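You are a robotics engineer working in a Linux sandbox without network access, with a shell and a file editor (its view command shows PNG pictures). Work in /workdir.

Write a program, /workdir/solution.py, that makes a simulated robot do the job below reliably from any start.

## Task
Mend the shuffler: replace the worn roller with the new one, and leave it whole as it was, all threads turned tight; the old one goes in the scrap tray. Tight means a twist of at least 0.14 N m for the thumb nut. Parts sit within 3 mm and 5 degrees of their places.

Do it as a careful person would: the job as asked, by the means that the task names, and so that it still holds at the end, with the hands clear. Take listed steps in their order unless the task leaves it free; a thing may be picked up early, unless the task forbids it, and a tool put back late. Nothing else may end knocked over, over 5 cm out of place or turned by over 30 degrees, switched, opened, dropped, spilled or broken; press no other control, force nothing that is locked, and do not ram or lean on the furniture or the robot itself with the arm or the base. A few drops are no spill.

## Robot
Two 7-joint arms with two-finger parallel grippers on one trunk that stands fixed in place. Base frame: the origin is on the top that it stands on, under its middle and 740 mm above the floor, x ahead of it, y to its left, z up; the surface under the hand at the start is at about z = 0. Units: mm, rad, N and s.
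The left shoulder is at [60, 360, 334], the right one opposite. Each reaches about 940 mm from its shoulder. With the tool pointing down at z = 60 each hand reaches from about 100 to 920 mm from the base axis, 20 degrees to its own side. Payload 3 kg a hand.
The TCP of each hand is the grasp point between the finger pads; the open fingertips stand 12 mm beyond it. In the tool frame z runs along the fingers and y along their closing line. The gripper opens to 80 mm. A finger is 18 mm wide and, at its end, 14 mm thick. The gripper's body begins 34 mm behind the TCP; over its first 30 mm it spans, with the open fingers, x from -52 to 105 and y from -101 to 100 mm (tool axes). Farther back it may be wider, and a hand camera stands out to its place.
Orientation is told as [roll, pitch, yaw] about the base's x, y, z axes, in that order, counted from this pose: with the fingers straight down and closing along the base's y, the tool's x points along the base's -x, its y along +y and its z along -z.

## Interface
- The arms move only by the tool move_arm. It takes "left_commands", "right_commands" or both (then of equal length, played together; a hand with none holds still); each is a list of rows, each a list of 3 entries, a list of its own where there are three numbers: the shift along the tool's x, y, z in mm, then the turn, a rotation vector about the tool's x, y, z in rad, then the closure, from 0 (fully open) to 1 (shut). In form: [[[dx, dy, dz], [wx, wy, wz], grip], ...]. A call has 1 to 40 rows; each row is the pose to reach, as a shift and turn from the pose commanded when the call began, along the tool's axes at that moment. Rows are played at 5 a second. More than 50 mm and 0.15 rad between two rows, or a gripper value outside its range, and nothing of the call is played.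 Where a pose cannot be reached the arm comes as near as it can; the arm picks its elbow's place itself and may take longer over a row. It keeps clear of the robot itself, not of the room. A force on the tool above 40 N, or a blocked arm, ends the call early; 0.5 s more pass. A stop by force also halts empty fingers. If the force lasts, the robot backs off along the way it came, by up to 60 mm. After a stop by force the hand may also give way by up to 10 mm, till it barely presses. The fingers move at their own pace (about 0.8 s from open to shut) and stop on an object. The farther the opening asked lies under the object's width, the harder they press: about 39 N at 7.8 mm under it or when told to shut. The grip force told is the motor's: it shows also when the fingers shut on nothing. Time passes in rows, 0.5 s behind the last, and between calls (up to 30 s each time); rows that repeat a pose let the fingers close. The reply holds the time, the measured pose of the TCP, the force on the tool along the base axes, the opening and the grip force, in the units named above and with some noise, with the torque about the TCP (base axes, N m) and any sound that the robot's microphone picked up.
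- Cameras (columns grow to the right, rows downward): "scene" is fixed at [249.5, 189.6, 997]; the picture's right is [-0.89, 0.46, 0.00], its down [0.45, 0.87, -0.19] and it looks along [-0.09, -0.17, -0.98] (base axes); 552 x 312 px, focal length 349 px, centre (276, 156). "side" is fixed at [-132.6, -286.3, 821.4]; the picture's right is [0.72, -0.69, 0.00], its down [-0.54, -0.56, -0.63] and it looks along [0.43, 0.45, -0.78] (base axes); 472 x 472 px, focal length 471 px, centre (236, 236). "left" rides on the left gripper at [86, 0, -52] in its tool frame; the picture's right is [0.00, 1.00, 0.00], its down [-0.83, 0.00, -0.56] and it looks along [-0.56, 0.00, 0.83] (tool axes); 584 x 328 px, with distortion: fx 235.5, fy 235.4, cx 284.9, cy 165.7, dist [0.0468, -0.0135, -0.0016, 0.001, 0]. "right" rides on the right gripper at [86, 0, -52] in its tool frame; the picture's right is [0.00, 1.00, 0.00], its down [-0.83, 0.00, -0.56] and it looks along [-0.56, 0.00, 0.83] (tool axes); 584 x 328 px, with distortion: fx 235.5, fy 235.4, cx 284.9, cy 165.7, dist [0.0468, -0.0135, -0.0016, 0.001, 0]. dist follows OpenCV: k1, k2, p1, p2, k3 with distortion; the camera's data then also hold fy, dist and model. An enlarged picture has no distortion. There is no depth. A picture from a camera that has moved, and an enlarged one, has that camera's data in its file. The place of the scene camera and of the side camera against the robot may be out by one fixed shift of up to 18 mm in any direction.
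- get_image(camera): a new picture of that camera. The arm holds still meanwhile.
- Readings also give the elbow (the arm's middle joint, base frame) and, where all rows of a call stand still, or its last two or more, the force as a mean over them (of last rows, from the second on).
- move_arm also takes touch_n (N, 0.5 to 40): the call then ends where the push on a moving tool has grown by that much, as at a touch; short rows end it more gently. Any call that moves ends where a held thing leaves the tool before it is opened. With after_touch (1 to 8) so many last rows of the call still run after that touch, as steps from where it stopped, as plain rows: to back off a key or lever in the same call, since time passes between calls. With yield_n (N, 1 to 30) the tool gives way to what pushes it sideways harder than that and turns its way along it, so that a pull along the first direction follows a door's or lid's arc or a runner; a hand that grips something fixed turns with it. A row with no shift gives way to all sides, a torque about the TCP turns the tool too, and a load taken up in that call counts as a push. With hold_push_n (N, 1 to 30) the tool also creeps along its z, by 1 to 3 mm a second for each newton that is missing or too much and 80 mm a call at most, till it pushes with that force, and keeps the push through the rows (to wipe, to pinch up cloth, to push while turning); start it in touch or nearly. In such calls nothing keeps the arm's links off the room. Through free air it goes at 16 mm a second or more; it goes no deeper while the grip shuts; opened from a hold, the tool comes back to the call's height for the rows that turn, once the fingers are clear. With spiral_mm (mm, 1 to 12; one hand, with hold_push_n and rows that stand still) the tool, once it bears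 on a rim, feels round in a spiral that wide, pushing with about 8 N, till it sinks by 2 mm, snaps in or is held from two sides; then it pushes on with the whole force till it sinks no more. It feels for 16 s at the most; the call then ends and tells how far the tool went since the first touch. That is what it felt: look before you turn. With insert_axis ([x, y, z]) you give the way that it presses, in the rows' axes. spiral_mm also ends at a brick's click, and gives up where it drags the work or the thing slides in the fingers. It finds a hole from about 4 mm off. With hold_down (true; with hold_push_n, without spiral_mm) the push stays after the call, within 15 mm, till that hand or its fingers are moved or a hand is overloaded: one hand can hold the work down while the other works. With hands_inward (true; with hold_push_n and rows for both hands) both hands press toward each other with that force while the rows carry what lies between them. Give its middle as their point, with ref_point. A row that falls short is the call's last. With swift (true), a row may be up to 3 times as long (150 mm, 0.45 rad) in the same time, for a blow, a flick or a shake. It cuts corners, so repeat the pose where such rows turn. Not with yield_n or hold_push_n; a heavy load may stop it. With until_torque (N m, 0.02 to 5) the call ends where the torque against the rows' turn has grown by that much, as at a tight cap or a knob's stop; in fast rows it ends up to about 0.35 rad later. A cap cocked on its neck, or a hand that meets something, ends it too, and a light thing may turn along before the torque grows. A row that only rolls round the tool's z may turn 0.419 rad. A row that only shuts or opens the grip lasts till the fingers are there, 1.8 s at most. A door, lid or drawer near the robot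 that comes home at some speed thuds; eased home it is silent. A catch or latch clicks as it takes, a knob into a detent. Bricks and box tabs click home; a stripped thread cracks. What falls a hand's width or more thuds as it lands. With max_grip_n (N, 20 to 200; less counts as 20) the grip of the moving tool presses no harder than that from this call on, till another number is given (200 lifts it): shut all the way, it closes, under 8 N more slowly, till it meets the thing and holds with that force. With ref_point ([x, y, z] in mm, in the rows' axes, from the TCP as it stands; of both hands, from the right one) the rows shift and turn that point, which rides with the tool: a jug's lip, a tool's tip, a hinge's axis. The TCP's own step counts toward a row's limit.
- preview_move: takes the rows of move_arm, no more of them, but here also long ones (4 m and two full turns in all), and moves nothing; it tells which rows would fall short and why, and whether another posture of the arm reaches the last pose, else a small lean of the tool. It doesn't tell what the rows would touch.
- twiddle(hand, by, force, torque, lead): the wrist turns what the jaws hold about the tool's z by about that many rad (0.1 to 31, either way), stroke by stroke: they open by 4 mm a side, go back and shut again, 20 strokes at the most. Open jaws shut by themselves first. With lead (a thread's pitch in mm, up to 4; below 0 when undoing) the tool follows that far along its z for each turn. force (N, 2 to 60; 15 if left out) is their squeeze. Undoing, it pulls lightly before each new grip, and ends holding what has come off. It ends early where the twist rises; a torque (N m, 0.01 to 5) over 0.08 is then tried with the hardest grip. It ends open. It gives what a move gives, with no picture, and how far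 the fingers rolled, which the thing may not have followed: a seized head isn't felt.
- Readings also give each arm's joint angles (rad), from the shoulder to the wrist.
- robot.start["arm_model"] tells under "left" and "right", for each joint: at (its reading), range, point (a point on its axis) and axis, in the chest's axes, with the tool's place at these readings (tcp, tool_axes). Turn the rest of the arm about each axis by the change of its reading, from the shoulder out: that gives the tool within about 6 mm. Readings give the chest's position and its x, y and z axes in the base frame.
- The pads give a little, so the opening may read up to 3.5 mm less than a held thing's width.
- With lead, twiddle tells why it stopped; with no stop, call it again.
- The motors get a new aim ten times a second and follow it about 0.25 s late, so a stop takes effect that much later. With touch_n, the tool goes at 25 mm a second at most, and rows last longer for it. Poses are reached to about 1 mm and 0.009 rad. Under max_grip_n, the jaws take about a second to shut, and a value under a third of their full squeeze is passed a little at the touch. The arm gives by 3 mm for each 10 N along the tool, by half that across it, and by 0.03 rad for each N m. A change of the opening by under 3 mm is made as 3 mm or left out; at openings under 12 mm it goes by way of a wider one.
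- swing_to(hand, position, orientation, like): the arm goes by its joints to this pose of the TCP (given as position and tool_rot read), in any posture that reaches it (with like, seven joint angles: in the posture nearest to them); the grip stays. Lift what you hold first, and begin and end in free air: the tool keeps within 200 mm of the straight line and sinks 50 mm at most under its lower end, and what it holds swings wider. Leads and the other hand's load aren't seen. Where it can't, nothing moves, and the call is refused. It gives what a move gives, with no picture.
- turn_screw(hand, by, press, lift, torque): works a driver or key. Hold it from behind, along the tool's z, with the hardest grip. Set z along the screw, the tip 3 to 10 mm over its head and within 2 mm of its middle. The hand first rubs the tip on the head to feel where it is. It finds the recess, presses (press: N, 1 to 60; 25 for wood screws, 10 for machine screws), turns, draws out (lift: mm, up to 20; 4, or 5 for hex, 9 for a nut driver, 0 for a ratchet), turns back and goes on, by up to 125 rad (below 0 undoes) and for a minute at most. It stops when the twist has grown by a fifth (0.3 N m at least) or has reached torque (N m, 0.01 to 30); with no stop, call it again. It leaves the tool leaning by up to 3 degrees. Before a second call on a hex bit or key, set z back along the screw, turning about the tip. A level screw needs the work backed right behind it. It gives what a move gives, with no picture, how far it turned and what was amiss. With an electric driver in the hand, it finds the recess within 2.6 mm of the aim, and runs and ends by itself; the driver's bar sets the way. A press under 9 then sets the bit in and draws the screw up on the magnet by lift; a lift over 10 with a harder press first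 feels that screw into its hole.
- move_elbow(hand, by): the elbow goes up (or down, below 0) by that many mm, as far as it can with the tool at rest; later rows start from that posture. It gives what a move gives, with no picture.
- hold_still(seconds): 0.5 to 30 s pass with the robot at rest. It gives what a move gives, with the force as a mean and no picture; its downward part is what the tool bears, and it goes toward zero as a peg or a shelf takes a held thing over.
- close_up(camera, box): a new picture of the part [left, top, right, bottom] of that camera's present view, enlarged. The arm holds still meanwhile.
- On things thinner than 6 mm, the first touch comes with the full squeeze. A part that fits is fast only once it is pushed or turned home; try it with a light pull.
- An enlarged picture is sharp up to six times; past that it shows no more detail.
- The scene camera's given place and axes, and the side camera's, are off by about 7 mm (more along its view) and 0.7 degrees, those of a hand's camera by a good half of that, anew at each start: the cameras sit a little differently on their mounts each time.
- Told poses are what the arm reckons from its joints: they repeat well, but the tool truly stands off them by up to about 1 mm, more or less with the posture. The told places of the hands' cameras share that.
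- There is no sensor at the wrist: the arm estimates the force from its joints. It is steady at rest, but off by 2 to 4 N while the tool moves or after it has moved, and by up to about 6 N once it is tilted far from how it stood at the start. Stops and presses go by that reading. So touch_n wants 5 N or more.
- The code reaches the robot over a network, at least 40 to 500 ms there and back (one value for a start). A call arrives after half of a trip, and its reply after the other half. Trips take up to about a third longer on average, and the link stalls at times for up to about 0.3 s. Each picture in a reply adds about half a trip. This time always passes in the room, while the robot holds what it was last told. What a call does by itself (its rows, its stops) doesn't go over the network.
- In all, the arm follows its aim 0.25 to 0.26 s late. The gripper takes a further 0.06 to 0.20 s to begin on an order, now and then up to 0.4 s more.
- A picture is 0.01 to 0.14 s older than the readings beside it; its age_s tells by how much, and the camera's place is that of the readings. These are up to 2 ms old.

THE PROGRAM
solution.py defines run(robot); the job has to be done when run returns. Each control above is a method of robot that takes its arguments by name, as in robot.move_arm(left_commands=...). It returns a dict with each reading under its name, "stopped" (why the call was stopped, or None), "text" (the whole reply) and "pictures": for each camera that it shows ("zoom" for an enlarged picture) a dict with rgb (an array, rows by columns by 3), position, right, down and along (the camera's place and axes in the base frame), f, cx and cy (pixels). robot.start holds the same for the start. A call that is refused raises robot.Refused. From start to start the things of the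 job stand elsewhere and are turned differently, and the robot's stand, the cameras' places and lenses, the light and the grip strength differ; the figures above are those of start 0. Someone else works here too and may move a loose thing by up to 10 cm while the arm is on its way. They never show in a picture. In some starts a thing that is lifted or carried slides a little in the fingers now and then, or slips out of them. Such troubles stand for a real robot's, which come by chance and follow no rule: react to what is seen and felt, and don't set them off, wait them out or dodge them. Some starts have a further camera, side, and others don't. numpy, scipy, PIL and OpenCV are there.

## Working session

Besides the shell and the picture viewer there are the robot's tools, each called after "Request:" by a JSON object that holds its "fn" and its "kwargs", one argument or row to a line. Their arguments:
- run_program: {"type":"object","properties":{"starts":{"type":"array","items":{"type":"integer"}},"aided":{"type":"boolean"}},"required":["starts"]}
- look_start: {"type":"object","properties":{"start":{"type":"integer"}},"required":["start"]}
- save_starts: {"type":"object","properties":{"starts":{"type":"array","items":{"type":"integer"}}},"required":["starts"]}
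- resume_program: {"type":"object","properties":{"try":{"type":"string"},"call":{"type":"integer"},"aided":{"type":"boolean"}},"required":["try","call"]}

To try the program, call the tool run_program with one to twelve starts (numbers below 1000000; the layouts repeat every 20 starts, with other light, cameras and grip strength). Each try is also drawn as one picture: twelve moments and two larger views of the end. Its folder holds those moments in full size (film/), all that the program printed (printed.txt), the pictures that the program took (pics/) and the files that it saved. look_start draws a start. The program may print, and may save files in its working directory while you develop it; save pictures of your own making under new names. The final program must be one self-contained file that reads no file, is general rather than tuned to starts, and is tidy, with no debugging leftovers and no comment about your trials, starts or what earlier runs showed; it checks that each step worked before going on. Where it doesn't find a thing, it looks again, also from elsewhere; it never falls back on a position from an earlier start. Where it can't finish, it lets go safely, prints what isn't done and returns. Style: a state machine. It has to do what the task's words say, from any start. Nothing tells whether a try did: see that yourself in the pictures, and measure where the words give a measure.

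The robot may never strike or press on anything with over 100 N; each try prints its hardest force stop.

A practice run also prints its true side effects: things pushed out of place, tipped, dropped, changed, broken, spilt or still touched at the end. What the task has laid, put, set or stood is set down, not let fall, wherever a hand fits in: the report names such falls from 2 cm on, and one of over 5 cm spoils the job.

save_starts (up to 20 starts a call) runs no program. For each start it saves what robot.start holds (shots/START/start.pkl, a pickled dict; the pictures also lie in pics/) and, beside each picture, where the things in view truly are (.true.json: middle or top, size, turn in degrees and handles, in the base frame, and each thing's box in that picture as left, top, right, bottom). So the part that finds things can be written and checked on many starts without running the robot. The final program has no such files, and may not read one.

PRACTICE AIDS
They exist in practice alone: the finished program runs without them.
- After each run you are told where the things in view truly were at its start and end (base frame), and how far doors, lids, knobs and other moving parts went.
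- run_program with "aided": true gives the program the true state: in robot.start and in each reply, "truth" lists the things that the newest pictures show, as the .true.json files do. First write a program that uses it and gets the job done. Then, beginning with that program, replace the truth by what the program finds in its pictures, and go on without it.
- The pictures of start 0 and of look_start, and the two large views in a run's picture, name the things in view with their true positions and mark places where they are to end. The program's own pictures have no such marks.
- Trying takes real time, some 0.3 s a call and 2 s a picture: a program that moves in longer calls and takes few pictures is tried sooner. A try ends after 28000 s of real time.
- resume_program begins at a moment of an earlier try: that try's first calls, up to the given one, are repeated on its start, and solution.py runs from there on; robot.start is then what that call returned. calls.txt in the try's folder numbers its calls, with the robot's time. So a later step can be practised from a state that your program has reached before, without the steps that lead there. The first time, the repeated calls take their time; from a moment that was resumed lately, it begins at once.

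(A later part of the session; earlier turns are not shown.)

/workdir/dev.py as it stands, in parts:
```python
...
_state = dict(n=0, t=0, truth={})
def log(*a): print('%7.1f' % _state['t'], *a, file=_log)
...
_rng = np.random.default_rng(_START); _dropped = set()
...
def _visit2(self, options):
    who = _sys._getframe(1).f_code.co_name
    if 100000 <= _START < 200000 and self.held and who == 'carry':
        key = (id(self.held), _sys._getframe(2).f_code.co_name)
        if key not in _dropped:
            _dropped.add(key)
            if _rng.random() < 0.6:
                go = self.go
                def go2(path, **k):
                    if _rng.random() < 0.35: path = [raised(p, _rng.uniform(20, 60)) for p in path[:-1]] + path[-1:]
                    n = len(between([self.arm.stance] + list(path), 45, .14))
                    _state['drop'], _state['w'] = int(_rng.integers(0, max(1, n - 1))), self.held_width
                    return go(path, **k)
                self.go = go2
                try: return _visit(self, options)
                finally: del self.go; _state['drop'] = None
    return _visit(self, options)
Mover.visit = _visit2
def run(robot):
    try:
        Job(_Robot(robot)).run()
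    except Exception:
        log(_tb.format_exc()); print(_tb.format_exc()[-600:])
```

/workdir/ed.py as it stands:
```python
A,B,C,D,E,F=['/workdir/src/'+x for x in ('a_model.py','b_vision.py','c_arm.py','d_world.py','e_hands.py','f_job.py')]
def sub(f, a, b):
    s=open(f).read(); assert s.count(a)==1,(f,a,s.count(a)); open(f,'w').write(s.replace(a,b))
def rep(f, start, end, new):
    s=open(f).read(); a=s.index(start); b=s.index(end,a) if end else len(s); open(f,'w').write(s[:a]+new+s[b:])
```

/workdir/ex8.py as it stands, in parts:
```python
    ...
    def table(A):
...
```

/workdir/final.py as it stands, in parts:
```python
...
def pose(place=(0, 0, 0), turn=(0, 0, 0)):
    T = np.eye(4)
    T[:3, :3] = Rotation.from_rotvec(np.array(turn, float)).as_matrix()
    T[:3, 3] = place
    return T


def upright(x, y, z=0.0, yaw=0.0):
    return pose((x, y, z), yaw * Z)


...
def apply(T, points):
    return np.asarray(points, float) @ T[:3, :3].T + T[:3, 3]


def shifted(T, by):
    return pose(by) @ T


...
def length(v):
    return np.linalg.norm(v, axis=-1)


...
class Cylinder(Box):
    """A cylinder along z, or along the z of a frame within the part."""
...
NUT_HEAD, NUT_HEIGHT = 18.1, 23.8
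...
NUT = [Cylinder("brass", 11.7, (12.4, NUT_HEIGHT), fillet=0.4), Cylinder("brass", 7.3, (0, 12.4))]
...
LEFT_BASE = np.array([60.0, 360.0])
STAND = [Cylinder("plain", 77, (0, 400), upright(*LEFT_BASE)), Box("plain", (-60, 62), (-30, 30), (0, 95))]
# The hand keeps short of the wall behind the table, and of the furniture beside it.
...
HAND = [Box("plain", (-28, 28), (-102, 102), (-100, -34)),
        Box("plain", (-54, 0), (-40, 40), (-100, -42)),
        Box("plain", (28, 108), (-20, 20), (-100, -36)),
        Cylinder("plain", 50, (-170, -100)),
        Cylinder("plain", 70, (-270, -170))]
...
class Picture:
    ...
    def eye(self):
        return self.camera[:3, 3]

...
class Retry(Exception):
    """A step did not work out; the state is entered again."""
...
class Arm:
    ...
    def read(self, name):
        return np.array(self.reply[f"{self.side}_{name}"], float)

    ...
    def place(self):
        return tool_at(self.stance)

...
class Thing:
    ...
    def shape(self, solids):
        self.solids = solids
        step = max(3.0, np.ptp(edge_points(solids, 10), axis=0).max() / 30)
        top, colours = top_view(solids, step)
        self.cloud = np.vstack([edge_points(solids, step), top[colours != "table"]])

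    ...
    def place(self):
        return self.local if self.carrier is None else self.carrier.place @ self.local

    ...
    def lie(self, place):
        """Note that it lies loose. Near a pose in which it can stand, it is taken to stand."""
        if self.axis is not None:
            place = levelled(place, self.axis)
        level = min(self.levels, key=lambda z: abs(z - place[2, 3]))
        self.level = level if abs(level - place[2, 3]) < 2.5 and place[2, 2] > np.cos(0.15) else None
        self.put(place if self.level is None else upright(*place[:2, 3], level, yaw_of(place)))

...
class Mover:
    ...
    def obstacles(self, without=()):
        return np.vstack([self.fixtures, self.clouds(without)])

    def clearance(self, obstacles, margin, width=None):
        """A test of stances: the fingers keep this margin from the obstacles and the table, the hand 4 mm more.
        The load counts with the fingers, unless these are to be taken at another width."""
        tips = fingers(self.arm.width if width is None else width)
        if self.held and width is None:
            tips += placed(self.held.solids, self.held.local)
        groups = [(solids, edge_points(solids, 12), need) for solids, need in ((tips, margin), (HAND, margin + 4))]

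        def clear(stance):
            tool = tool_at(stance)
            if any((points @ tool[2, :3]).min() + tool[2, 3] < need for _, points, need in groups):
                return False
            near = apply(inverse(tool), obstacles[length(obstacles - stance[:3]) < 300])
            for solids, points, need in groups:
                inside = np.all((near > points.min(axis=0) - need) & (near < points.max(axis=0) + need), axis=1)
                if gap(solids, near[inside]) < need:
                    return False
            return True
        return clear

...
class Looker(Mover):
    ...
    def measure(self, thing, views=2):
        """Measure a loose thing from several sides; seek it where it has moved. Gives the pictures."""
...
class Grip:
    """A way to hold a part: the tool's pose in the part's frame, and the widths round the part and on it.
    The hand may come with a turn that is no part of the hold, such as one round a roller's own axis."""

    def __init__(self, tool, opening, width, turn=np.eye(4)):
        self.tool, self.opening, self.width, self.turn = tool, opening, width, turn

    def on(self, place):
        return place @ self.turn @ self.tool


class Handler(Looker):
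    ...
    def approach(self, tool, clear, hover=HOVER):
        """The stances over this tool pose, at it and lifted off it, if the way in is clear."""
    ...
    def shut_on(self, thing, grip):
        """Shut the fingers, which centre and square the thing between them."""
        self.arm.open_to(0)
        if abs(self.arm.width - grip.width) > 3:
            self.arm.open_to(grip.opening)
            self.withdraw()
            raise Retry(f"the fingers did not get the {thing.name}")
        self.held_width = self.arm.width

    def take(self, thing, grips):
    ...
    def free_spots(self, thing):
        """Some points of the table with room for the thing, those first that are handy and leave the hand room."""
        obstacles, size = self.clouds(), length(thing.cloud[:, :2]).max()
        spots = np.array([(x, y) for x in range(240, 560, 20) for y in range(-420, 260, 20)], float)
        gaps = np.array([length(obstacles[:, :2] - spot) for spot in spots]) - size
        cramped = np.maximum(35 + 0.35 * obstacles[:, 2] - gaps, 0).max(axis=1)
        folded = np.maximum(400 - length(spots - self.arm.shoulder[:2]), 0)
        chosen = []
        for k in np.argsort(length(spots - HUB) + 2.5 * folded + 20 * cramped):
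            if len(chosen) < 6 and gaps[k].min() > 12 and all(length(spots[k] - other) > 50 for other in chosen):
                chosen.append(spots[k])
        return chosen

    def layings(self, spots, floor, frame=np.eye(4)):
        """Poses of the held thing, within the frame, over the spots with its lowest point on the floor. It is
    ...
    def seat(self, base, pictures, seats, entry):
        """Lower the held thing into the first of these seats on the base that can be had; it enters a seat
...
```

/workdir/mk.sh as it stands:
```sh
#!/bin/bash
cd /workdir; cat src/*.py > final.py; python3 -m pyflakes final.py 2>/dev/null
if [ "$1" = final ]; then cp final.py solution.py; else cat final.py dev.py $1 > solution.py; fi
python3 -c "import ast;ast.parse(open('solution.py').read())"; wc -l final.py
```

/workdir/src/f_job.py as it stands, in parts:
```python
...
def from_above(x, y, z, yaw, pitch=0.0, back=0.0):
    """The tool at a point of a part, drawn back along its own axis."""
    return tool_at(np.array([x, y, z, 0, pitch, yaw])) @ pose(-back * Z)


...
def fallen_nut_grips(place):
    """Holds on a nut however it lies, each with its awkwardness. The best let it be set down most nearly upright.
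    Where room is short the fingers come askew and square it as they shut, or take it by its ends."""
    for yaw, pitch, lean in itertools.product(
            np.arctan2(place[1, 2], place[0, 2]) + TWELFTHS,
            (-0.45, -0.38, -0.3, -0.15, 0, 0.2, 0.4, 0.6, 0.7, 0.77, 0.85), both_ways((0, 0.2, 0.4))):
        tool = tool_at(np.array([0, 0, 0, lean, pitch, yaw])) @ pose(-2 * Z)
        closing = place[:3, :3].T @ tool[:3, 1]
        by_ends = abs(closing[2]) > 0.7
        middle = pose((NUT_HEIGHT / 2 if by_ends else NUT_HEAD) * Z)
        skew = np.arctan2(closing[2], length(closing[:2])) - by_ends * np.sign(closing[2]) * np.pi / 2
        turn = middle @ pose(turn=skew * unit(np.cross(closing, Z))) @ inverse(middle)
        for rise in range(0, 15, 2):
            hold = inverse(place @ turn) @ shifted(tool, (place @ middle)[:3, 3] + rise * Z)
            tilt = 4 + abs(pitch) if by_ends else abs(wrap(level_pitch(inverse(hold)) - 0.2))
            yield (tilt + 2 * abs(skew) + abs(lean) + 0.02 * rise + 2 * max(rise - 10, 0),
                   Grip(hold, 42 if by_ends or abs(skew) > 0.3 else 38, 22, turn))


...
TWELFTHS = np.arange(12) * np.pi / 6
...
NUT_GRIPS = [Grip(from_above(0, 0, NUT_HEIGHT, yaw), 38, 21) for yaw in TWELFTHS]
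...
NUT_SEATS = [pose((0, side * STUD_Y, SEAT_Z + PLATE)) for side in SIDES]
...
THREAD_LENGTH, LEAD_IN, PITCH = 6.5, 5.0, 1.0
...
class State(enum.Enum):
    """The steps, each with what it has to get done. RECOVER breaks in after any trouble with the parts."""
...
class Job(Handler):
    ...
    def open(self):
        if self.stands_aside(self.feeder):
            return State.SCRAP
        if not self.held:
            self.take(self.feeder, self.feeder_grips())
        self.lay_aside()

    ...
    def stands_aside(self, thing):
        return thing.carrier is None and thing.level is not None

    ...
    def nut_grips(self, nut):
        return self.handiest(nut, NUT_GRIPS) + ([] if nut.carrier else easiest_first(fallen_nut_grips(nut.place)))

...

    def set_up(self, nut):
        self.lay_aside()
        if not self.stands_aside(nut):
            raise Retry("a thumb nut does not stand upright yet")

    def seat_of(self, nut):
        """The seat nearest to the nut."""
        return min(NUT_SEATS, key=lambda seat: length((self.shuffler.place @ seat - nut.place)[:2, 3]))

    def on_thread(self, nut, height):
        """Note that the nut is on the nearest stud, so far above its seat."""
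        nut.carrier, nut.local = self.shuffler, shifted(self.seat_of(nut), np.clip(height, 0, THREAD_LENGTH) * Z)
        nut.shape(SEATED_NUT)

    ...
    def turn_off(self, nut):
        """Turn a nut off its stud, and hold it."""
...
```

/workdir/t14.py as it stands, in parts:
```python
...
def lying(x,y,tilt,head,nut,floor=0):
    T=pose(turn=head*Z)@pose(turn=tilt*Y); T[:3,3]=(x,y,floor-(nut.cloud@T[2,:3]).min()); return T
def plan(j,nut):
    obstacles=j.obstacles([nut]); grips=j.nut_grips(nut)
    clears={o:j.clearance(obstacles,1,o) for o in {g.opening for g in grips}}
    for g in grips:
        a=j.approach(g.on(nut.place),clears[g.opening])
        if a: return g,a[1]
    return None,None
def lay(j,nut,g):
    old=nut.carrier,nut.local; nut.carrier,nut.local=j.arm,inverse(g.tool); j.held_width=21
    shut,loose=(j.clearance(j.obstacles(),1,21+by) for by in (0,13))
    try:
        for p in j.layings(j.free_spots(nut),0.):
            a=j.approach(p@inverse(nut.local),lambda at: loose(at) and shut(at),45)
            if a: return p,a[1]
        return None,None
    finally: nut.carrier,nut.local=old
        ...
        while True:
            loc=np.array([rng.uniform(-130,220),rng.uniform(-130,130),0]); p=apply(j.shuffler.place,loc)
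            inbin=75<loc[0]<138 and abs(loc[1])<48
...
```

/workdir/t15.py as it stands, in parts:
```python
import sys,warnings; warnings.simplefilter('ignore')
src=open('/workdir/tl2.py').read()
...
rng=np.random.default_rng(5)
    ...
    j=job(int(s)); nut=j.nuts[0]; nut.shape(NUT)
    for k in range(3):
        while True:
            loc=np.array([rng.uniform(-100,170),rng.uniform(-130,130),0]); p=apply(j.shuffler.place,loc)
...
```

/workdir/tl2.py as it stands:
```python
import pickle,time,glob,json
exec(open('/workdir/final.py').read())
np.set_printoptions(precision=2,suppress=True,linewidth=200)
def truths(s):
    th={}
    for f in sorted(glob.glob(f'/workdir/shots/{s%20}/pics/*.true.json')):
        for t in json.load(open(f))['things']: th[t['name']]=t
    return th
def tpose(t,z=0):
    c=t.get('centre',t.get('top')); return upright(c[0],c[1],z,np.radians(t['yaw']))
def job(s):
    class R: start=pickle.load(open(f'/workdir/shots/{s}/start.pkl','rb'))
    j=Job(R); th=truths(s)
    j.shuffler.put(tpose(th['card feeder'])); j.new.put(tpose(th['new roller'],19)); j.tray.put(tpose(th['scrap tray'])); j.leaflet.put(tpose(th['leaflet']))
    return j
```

```bash
cd /workdir; cat > e4.py <<'E'
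from ed import *
sub(F,'for rise in range(0, 15, 2):','for rise in range(0, 24 if place[2, 2] < -0.9 else 12, 2):')
sub(F,'''            yield (tilt + 2 * abs(skew) + abs(lean) + 0.02 * rise + 2 * max(rise - 10, 0),
                   Grip(hold, 42 if by_ends or abs(skew) > 0.3 else 38, 22, turn))''','''            yield (tilt + 2 * abs(skew) + abs(lean) + 0.02 * rise + (rise > 10),
                   Grip(hold, 42 if by_ends or abs(skew) > 0.3 else 38, 19, turn, play=7))''')
sub(F,'Where room is short the fingers come askew and square it as they shut, or take it by its ends."""','Where room is short the fingers come askew and square it as they shut, or take it by its ends or its shank."""')
sub(E,'''    """A way to hold a part: the tool's pose in the part's frame, and the widths round the part and on it.
    The hand may come with a turn that is no part of the hold, such as one round a roller's own axis."""

    def __init__(self, tool, opening, width, turn=np.eye(4)):
        self.tool, self.opening, self.width, self.turn = tool, opening, width, turn
''','''    """A way to hold a part: the tool's pose in the part's frame, and the widths round the part and, give or take
    the play, on it. The hand may come with a turn that is no part of the hold, such as one round a roller's axis."""

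    def __init__(self, tool, opening, width, turn=np.eye(4), play=3.0):
        self.tool, self.opening, self.width, self.turn, self.play = tool, opening, width, turn, play
''')
sub(E,'abs(self.arm.width - grip.width) > 3:','abs(self.arm.width - grip.width) > grip.play:')
sub(D,'(HAND, margin + 4)','(HAND, margin + 2)')
sub(D,'the hand 4 mm more','the hand 2 mm more')
sub(A,'Cylinder("plain", 77,','Cylinder("plain", 79,')
rep(F,'    def set_up(self, nut):','    def seat_of','''    def set_up(self, nut):
        """Stand a nut on the table. Where the hold won't let it stand, it is laid on its side for a better one."""
        def useful(place):
            heading, (x, y) = np.arctan2(place[1, 2], place[0, 2]), place[:2, 3]
            return place[2, 2] > 0.9 or any(self.approach(from_above(x, y, 17, heading + turn, pitch), clear)
                                            for turn, pitch in ((0, 0.75), (np.pi, -0.35)))

        clear = self.clearance(self.obstacles(), 5, NUT_GRIPS[0].opening) 
        self.lay(filter(useful, self.layings(self.free_spots(nut), 0.0)))
        if not self.stands_aside(nut):
            raise Retry("a thumb nut does not stand upright yet")

'''.replace(', 5, NUT_GRIPS[0].opening) ',', 1, NUT_GRIPS[0].opening)'))
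E
python3 e4.py; ./mk.sh
python3 - <<'E'
s=open('/workdir/t14.py').read()
s=s.replace("    try:\n        for p in j.layings(j.free_spots(nut),0.):","    try:\n        got=[]; j.lay=lambda pl: got.append(pl)\n        with contextlib.suppress(Retry): j.set_up(nut)\n        for p in got[0]:")
s=s.replace("rng.uniform(-130,220),rng.uniform(-130,130),0","rng.uniform(-130,320),rng.uniform(-200,200),0").replace("import sys","import sys,warnings; warnings.simplefilter('ignore')").replace("range(3):\n        while","range(2):\n        while")
open('/workdir/t14.py','w').write(s)
E
python3 t15.py | tail -1 & python3 t14.py 1 20 | sed 's/  */ /g'; wait
```

```text
1688 final.py
 1 loc [-38. -95.] bin 0 xy [ 81. 187.] tilt 90: [p -0.45 z 24 o42 -> p -0.00 tilt 90] [p -0.38 z 16 o38 -> p 0.88 tilt 18] 2s
 1 loc [311. 185.] bin 0 xy [ 354. -168.] tilt 180: [p 0.85 z 17 o38 -> p -0.38 tilt 110] [p -0.30 z 16 o38 -> p 0.88 tilt 22] 1s
10 loc [ -5. -136.] bin 0 xy [97. 54.] tilt 90: NO GRIP 2s
10 loc [ 102. -154.] bin 0 xy [113. -54.] tilt 74: [p 0.00 z 21 o42 -> p 0.00 tilt 90] [p -0.38 z 16 o38 -> p 0.88 tilt 18] 1s
18 loc [146. 167.] bin 0 xy [409. -0.] tilt 74: [p 0.40 z 17 o38 -> p 0.88 tilt 46] [p -0.15 z 16 o38 -> p 0.88 tilt 31] [p -0.15 z 16 o38 -> p 0.88 tilt 31] [p -0.15 z 16 o38 -> p 0.88 tilt 31] 2s
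18 loc [108. -16.] bin 1 xy [265. 119.] tilt 74: [p -0.00 z 31 o38 -> p 0.88 tilt 23] 0s
16 loc [99. 4.] bin 1 xy [382. 121.] tilt 180: [p -0.30 z 46 o38 -> p 0.88 tilt 112] [p -0.15 z 16 o38 -> p 0.88 tilt 31] [p -0.15 z 16 o38 -> p 0.88 tilt 31] [p -0.15 z 16 o38 -> p 0.88 tilt 31] 4s
16 loc [177. 115.] bin 0 xy [445. 1.] tilt 90: [p -0.38 z 16 o38 -> p 0.88 tilt 18] 0s
 7 loc [ -44. -167.] bin 0 xy [103. 125.] tilt 180: [p -0.15 z 16 o38 -> p 0.88 tilt 121] [p -0.30 z 16 o38 -> p 0.88 tilt 22] 1s
 7 loc [ 82. -90.] bin 0 xy [222. 37.] tilt 90: [p 0.70 z 17 o38 -> p -0.45 tilt 24] 0s
11 loc [194. 134.] bin 0 xy [469. 98.] tilt 180: [p -0.30 z 16 o38 -> p 0.46 tilt 136] [p -0.38 z 16 o38 -> p 0.46 tilt 132] [p -0.30 z 24 o38 -> p 0.88 tilt 22] 4s
11 loc [273. -31.] bin 0 xy [467. -85.] tilt 74: [p -0.15 z 15 o38 -> p -0.03 tilt 81] [p -0.38 z 16 o38 -> p 0.88 tilt 18] 3s
12 loc [173. 168.] bin 0 xy [392. 269.] tilt 74: [p 0.20 z 15 o38 -> p 0.53 tilt 55] [p -0.30 z 16 o38 -> p 0.53 tilt 42] [p -0.30 z 16 o38 -> p 0.53 tilt 42] [p -0.30 z 16 o38 -> p 0.53 tilt 42] 6s
12 loc [-20. 107.] bin 0 xy [191. 271.] tilt 90: NO GRIP 2s
17 loc [-102. 130.] bin 0 xy [394. 246.] tilt 180: [p -0.38 z 16 o38 -> p 0.53 tilt 128] [p -0.38 z 16 o38 -> p 0.88 tilt 18] 2s
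17 loc [ 181. -129.] bin 0 xy [177. -70.] tilt 74: [p -0.15 z 15 o38 -> p 0.88 tilt 15] 0s
15 loc [-82. 53.] bin 0 xy [341. 213.] tilt 74: [p 0.85 z 22 o38 -> p -0.45 tilt 0] 0s
15 loc [196. 62.] bin 0 xy [430. -51.] tilt 180: [p 0.20 z 28 o38 -> p -0.52 tilt 139] [p 0.85 z 17 o38 -> p -0.38 tilt 110] [p -0.15 z 16 o38 -> p 0.88 tilt 31] [p -0.38 z 16 o38 -> p 0.88 tilt 18] 4s
 2 loc [154. 124.] bin 0 xy [459. -96.] tilt 74: [p 0.20 z 21 o38 -> p 0.88 tilt 35] [p -0.00 z 14 o38 -> p 0.88 tilt 40] [p -0.00 z 14 o38 -> p 0.88 tilt 40] [p -0.00 z 14 o38 -> p 0.88 tilt 40] 2s
 2 loc [ 115. -121.] bin 0 xy [250. 41.] tilt 90: [p 0.77 z 17 o42 -> p -0.45 tilt 20] 1s
 3 loc [-14. 105.] bin 0 xy [341. 53.] tilt 90: [p -0.45 z 21 o42 -> p 0.88 tilt 20] 1s
 3 loc [75. 35.] bin 1 xy [227. 52.] tilt 74: [p -0.15 z 39 o38 -> p 0.88 tilt 4] 1s
 4 loc [ 35. -156.] bin 0 xy [155. 211.] tilt 90: [p -0.00 z 14 o42 -> p -0.00 tilt 90] [p -0.38 z 16 o38 -> p 0.88 tilt 18] 2s
 4 loc [139. 167.] bin 0 xy [413. -10.] tilt 90: [p -0.30 z 16 o38 -> p 0.88 tilt 22] 0s
 5 loc [-95. -5.] bin 0 xy [326. 247.] tilt 90: [p -0.30 z 22 o38 -> p 0.46 tilt 46] [p -0.38 z 16 o38 -> p 0.74 tilt 26] [p -0.00 z 22 o38 -> p 0.46 tilt 64] [p -0.38 z 16 o38 -> p 0.74 tilt 26] 4s
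 5 loc [223. -82.] bin 0 xy [116. -6.] tilt 90: NO GRIP 2s
 8 loc [-63. 186.] bin 0 xy [336. 191.] tilt 90: [p -0.30 z 16 o38 -> p 0.88 tilt 22] 0s
 8 loc [ 3. 139.] bin 0 xy [301. 118.] tilt 90: [p 0.00 z 14 o42 -> p -0.00 tilt 90] [p -0.38 z 16 o38 -> p 0.88 tilt 18] 1s
 0 loc [-26. 136.] bin 0 xy [441. 218.] tilt 180: [p -0.15 z 28 o42 -> p 0.88 tilt 120] [p -0.30 z 24 o38 -> p 0.88 tilt 22] 4s
 0 loc [309. 50.] bin 0 xy [ 390. -124.] tilt 90: [p 0.85 z 17 o38 -> p -0.45 tilt 16] 0s
 9 loc [ 293. -120.] bin 0 xy [ 158. -146.] tilt 90: [p 0.70 z 17 o38 -> p -0.45 tilt 24] 0s
 9 loc [211. -56.] bin 0 xy [ 255. -108.] tilt 90: [p 0.85 z 17 o38 -> p -0.45 tilt 16] 0s
14 loc [307. -86.] bin 0 xy [184. -87.] tilt 74: [p 0.20 z 15 o38 -> p 0.88 tilt 35] [p -0.00 z 14 o38 -> p 0.88 tilt 40] [p -0.00 z 14 o38 -> p 0.88 tilt 40] [p -0.00 z 14 o38 -> p 0.88 tilt 40] 1s
14 loc [ 69. -116.] bin 0 xy [233. 148.] tilt 74: [p 0.40 z 25 o38 -> p 0.88 tilt 46] [p -0.00 z 14 o38 -> p 0.88 tilt 40] [p -0.00 z 14 o38 -> p 0.88 tilt 40] [p -0.00 z 14 o38 -> p 0.88 tilt 40] 2s
13 loc [-12. 140.] bin 0 xy [458. 19.] tilt 90: [p 0.20 z 22 o42 -> p 0.81 tilt 48] [p -0.30 z 16 o38 -> p 0.88 tilt 22] 2s
13 loc [233. 52.] bin 0 xy [216. -76.] tilt 74: [p -0.00 z 15 o38 -> p 0.88 tilt 23] 0s
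 6 loc [ -73. -111.] bin 0 xy [133. 230.] tilt 74: NO GRIP 2s
 6 loc [ 44. 117.] bin 0 xy [352. 97.] tilt 74: NO GRIP 2s
19 loc [200. 41.] bin 0 xy [ 312. -119.] tilt 74: [p -0.15 z 23 o38 -> p -0.52 tilt 53] [p -0.15 z 20 o38 -> p 0.88 tilt 31] [p -0.15 z 16 o38 -> p 0.88 tilt 31] [p -0.15 z 16 o38 -> p 0.88 tilt 31] 2s
19 loc [222. -99.] bin 0 xy [178. -74.] tilt 74: [p 0.00 z 15 o38 -> p 0.88 tilt 23] 0s
0.7333333333333333
```

```bash
cd /workdir; cat > t16.py <<'E'
import sys; sys.argv=['',0,0]
exec(open('/workdir/t14.py').read())
for s in (14,18,12):
    j=job(s); nut=j.nuts[0]; nut.shape(NUT)
    print(s,'leaflet',j.leaflet.place[:2,3],'tray',j.tray.place[:2,3],'sh',j.shuffler.place[:2,3],j.free_spots(nut))
    nut.lie(lying(300,-80,np.pi/2,1.0,nut))
    for n in range(3):
        g,st=plan(j,nut); pl,ls=lay(j,nut,g); print('pick',st,'lay',ls,'place',pl[:3,3],pl[:3,2])
        nut.lie(lying(*pl[:2,3],np.pi/2,np.arctan2(pl[1,2],pl[0,2]),nut))
E
python3 t16.py
```

```text
14 leaflet [602. 237.] tray [ 305. -150.] sh [365. 176.] [array([400., -60.]), array([440., -20.]), array([240., -20.]), array([ 440., -100.]), array([480., -60.]), array([ 420., -160.])]
pick [309.82 -63.99  15.54   0.     0.4    1.52] lay [408.63 -64.15  21.51  -0.    -0.45  -0.45] place [400.   -60.     4.79] [ 0.59 -0.29  0.75]
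pick [416.98 -68.17  15.56   0.    -0.38   2.69] lay [397.91 -59.88  21.34   0.     0.88  -0.06] place [400.   -60.     2.22] [-0.31  0.02  0.95]
pick [381.62 -59.31  21.64   0.2   -0.15  -0.06] lay [399.7  -58.11  24.54   0.     0.88  -0.45] place [400.   -60.     3.76] [-0.47  0.22  0.86]
18 leaflet [585.  95.] tray [305. -50.] sh [330. 207.] [array([400.,  40.]), array([440., 100.]), array([ 400., -140.]), array([ 440., -180.]), array([400., -20.]), array([ 480., -220.])]
pick [310.18 -64.15  23.56   0.    -0.38   4.14] lay [ 444.12 -183.68   23.79    0.      0.88   -0.73] place [ 440.   -180.      2.22] [-0.23  0.2   0.95]
pick [ 425.13 -167.26   20.99   -0.2     0.85    2.41] lay [ 396.73 -141.67   23.26    0.     -0.45    0.18] place [ 400.   -140.      2.02] [0.27 0.05 0.96]
pick [ 418.44 -137.01   21.57   -0.2    -0.3     3.32] lay [ 440.36 -182.35   23.72    0.      0.88   -0.73] place [ 440.  -180.     2.8] [-0.29  0.26  0.92]
12 leaflet [558. 179.] tray [ 305. -150.] sh [176. 163.] [array([360.,   0.]), array([300., -20.]), array([380.,  60.]), array([400., -60.]), array([240.,   0.]), array([400., 120.])]
pick [310.24 -63.53  21.2    0.2    0.7    1.52] lay [358.49   1.73  24.44   0.    -0.45  -0.3 ] place [360.     0.     2.46] [ 0.33 -0.1   0.94]
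pick [377.7   -5.39  15.66   0.     0.2   -0.3 ] lay [310.94 -27.56  19.52   0.    -0.38  -0.6 ] place [300.   -20.     6.07] [ 0.69 -0.48  0.55]
pick [315.5  -30.71  15.56   0.    -0.38   2.54] lay [295.37 -18.99  21.8    0.     0.74  -0.22] place [300.   -20.     3.16] [-0.43  0.09  0.9 ]
```

```bash
cd /workdir; cat > e5.py <<'E'
from ed import *
rep(F,'        def useful(place):','        self.lay(filter(useful','''        def useful(place):
            heading = np.arctan2(place[1, 2], place[0, 2])
            head = apply(upright(*place[:2, 3], 0, heading), NUT_HEAD * X)
            return place[2, 2] > 0.9 or any(self.approach(from_above(*head[:2], 29, heading + turn, pitch), clear)
                                            for turn, pitch in ((0, 0.8), (np.pi, -0.35)))

        clear = self.clearance(self.obstacles(), 12, NUT_GRIPS[0].opening)
''')
sub(E,'len(chosen) < 6 and gaps[k].min() > 12 and all(length(spots[k] - other) > 50','len(chosen) < 12 and gaps[k].min() > 12 and all(length(spots[k] - other) > 55')
E
python3 e5.py; ./mk.sh; python3 t14.py 1 10 | sed 's/  */ /g; s/loc.*xy//' > v/o1.txt & python3 t14.py 2 10 | sed 's/  */ /g; s/loc.*xy//' > v/o2.txt; wait; cat v/o1.txt v/o2.txt
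```

```text
1689 final.py
 1  [ 81. 187.] tilt 90: [p -0.45 z 24 o42 -> p -0.00 tilt 90] [p -0.38 z 16 o38 -> p 0.88 tilt 18] 2s
 1  [ 354. -168.] tilt 180: [p 0.85 z 17 o38 -> p -0.38 tilt 110] [p -0.38 z 16 o38 -> p 0.88 tilt 18] 2s
10  [97. 54.] tilt 90: NO GRIP 2s
10  [113. -54.] tilt 74: [p 0.00 z 21 o42 -> p 0.00 tilt 90] [p -0.38 z 16 o38 -> p 0.88 tilt 18] 1s
18  [409. -0.] tilt 74: [p 0.40 z 17 o38 -> p 0.88 tilt 46] [p -0.30 z 16 o38 -> p 0.88 tilt 22] 1s
18  [265. 119.] tilt 74: [p -0.00 z 31 o38 -> p 0.88 tilt 23] 0s
16  [382. 121.] tilt 180: [p -0.30 z 46 o38 -> p 0.88 tilt 112] [p -0.38 z 16 o38 -> p 0.88 tilt 18] 4s
16  [445. 1.] tilt 90: [p -0.38 z 16 o38 -> p 0.88 tilt 18] 0s
 7  [103. 125.] tilt 180: [p -0.15 z 16 o38 -> p 0.88 tilt 121] [p 0.85 z 17 o38 -> p -0.45 tilt 16] 1s
 7  [222. 37.] tilt 90: [p 0.70 z 17 o38 -> p -0.45 tilt 24] 0s
11  [469. 98.] tilt 180: [p -0.30 z 16 o38 -> p 0.74 tilt 120] [p 0.85 z 17 o38 -> p -0.45 tilt 16] 2s
11  [467. -85.] tilt 74: [p -0.15 z 15 o38 -> p -0.45 tilt 57] [p -0.38 z 16 o38 -> p 0.88 tilt 18] 1s
12  [392. 269.] tilt 74: [p 0.20 z 15 o38 -> p 0.88 tilt 35] [p 0.85 z 17 o38 -> p -0.45 tilt 16] 1s
12  [191. 271.] tilt 90: NO GRIP 2s
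17  [394. 246.] tilt 180: [p -0.38 z 16 o38 -> p 0.74 tilt 116] [p -0.38 z 16 o38 -> p 0.88 tilt 18] 2s
17  [177. -70.] tilt 74: [p -0.15 z 15 o38 -> p 0.88 tilt 15] 0s
15  [341. 213.] tilt 74: [p 0.85 z 22 o38 -> p -0.45 tilt 0] 0s
15  [430. -51.] tilt 180: [p 0.20 z 28 o38 -> p -0.52 tilt 139] [p 0.85 z 17 o38 -> p -0.38 tilt 110] [p -0.38 z 16 o38 -> p 0.88 tilt 18] 4s
 2  [459. -96.] tilt 74: [p 0.20 z 21 o38 -> p 0.88 tilt 35] [p 0.85 z 17 o38 -> p -0.45 tilt 16] 1s
 2  [250. 41.] tilt 90: [p 0.77 z 17 o42 -> p -0.45 tilt 20] 0s
 6  [196. -19.] tilt 74: [p 0.85 z 16 o42 -> p -0.40 tilt 0] 1s
 6  [ 291. -160.] tilt 74: [p 0.40 z 17 o38 -> p -0.45 tilt 25] [p -0.00 z 14 o38 -> p -0.38 tilt 68] [p -0.38 z 16 o38 -> p 0.88 tilt 18] 2s
18  [474. 116.] tilt 74: [p 0.20 z 19 o38 -> p 0.88 tilt 35] [p -0.30 z 16 o38 -> p 0.88 tilt 22] 1s
18  [106. 120.] tilt 74: [p -0.15 z 21 o38 -> p 0.88 tilt 15] 1s
 7  [115. 117.] tilt 180: [p -0.38 z 16 o38 -> p 0.81 tilt 112] [p 0.85 z 17 o38 -> p -0.45 tilt 16] 2s
 7  [328. -32.] tilt 180: [p -0.38 z 16 o38 -> p 0.81 tilt 112] [p 0.85 z 17 o38 -> p -0.45 tilt 16] 1s
10  [371. -6.] tilt 90: [p 0.40 z 18 o42 -> p 0.67 tilt 75] [p -0.38 z 16 o38 -> p 0.88 tilt 18] 3s
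10  [90. 90.] tilt 74: [p 0.00 z 25 o38 -> p -0.52 tilt 45] [p 0.85 z 17 o38 -> p -0.45 tilt 16] 2s
 2  [265. 247.] tilt 180: [p 0.85 z 17 o38 -> p -0.38 tilt 110] [p -0.38 z 16 o38 -> p 0.88 tilt 18] 2s
 2  [425. 182.] tilt 74: NO GRIP 2s
11  [400. 177.] tilt 74: [p 0.20 z 15 o38 -> p 0.81 tilt 39] [p -0.38 z 16 o38 -> p 0.88 tilt 18] 2s
11  [372. 48.] tilt 180: [p -0.15 z 38 o38 -> p 0.81 tilt 125] [p -0.38 z 16 o38 -> p 0.88 tilt 18] 5s
 0  [138. 40.] tilt 74: [p 0.60 z 18 o38 -> p -0.45 tilt 14] 0s
 0  [451. -96.] tilt 180: [p 0.85 z 17 o38 -> p -0.38 tilt 110] [p 0.85 z 17 o38 -> p -0.45 tilt 16] 2s
17  [391. 270.] tilt 180: [p -0.38 z 16 o38 -> p 0.74 tilt 116] [p -0.38 z 16 o38 -> p 0.88 tilt 18] 2s
17  [455. 257.] tilt 74: [p 0.20 z 15 o38 -> p -0.45 tilt 37] [p 0.85 z 17 o38 -> p -0.45 tilt 16] 1s
19  [382. 192.] tilt 74: [p -0.30 z 19 o38 -> p 0.88 tilt 6] 0s
19  [146. 75.] tilt 90: [p 0.85 z 17 o38 -> p -0.45 tilt 16] 0s
16  [280. 120.] tilt 180: [p 0.85 z 17 o38 -> p -0.38 tilt 110] [p 0.85 z 17 o38 -> p -0.45 tilt 16] 2s
16  [128. 21.] tilt 90: [p 0.70 z 17 o38 -> p 0.81 tilt 84] [p -0.38 z 16 o38 -> p 0.88 tilt 18] 1s
```

```bash
cd /workdir; python3 - <<'E'
s=open('dev.py').read()
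s=s.replace("if 100000 <= _START < 200000 and self.held","if 100000 <= _START < 300000 and self.held").replace("if _rng.random() < 0.6:","if _rng.random() < (0.6 if _START < 200000 else 1):")
s=s.replace("def run(robot):",'''if 200000 <= _START < 300000:
    def _unscrew(self):
        nut = self.nuts[_START // 20 % 2]
        log('== DROP TEST round', _state.get('round', 0))
        if self.stands_aside(nut):
            print('stands after round', _state.get('round', 0))
            _state['round'] = _state.get('round', 0) + 1
            if _state['round'] > 3: return State.DONE
            _dropped.discard((id(nut), 'seat'))
            pictures = self.measure(self.shuffler); self.take(nut, self.nut_grips(nut))
            tip = shifted(NUT_SEATS[_START // 20 % 2], THREAD_LENGTH * Z)
            self.seat(self.shuffler, pictures, [tip @ pose(turn=turn * Z) for turn in TWELFTHS], LEAD_IN)
        if nut.carrier is self.shuffler: self.turn_off(nut)
        elif not self.held: self.take(nut, self.nut_grips(nut))
        self.set_up(nut)
    Job.unscrew = _unscrew
def run(robot):''')
open('dev.py','w').write(s)
E
./mk.sh
```

```text
1689 final.py
```

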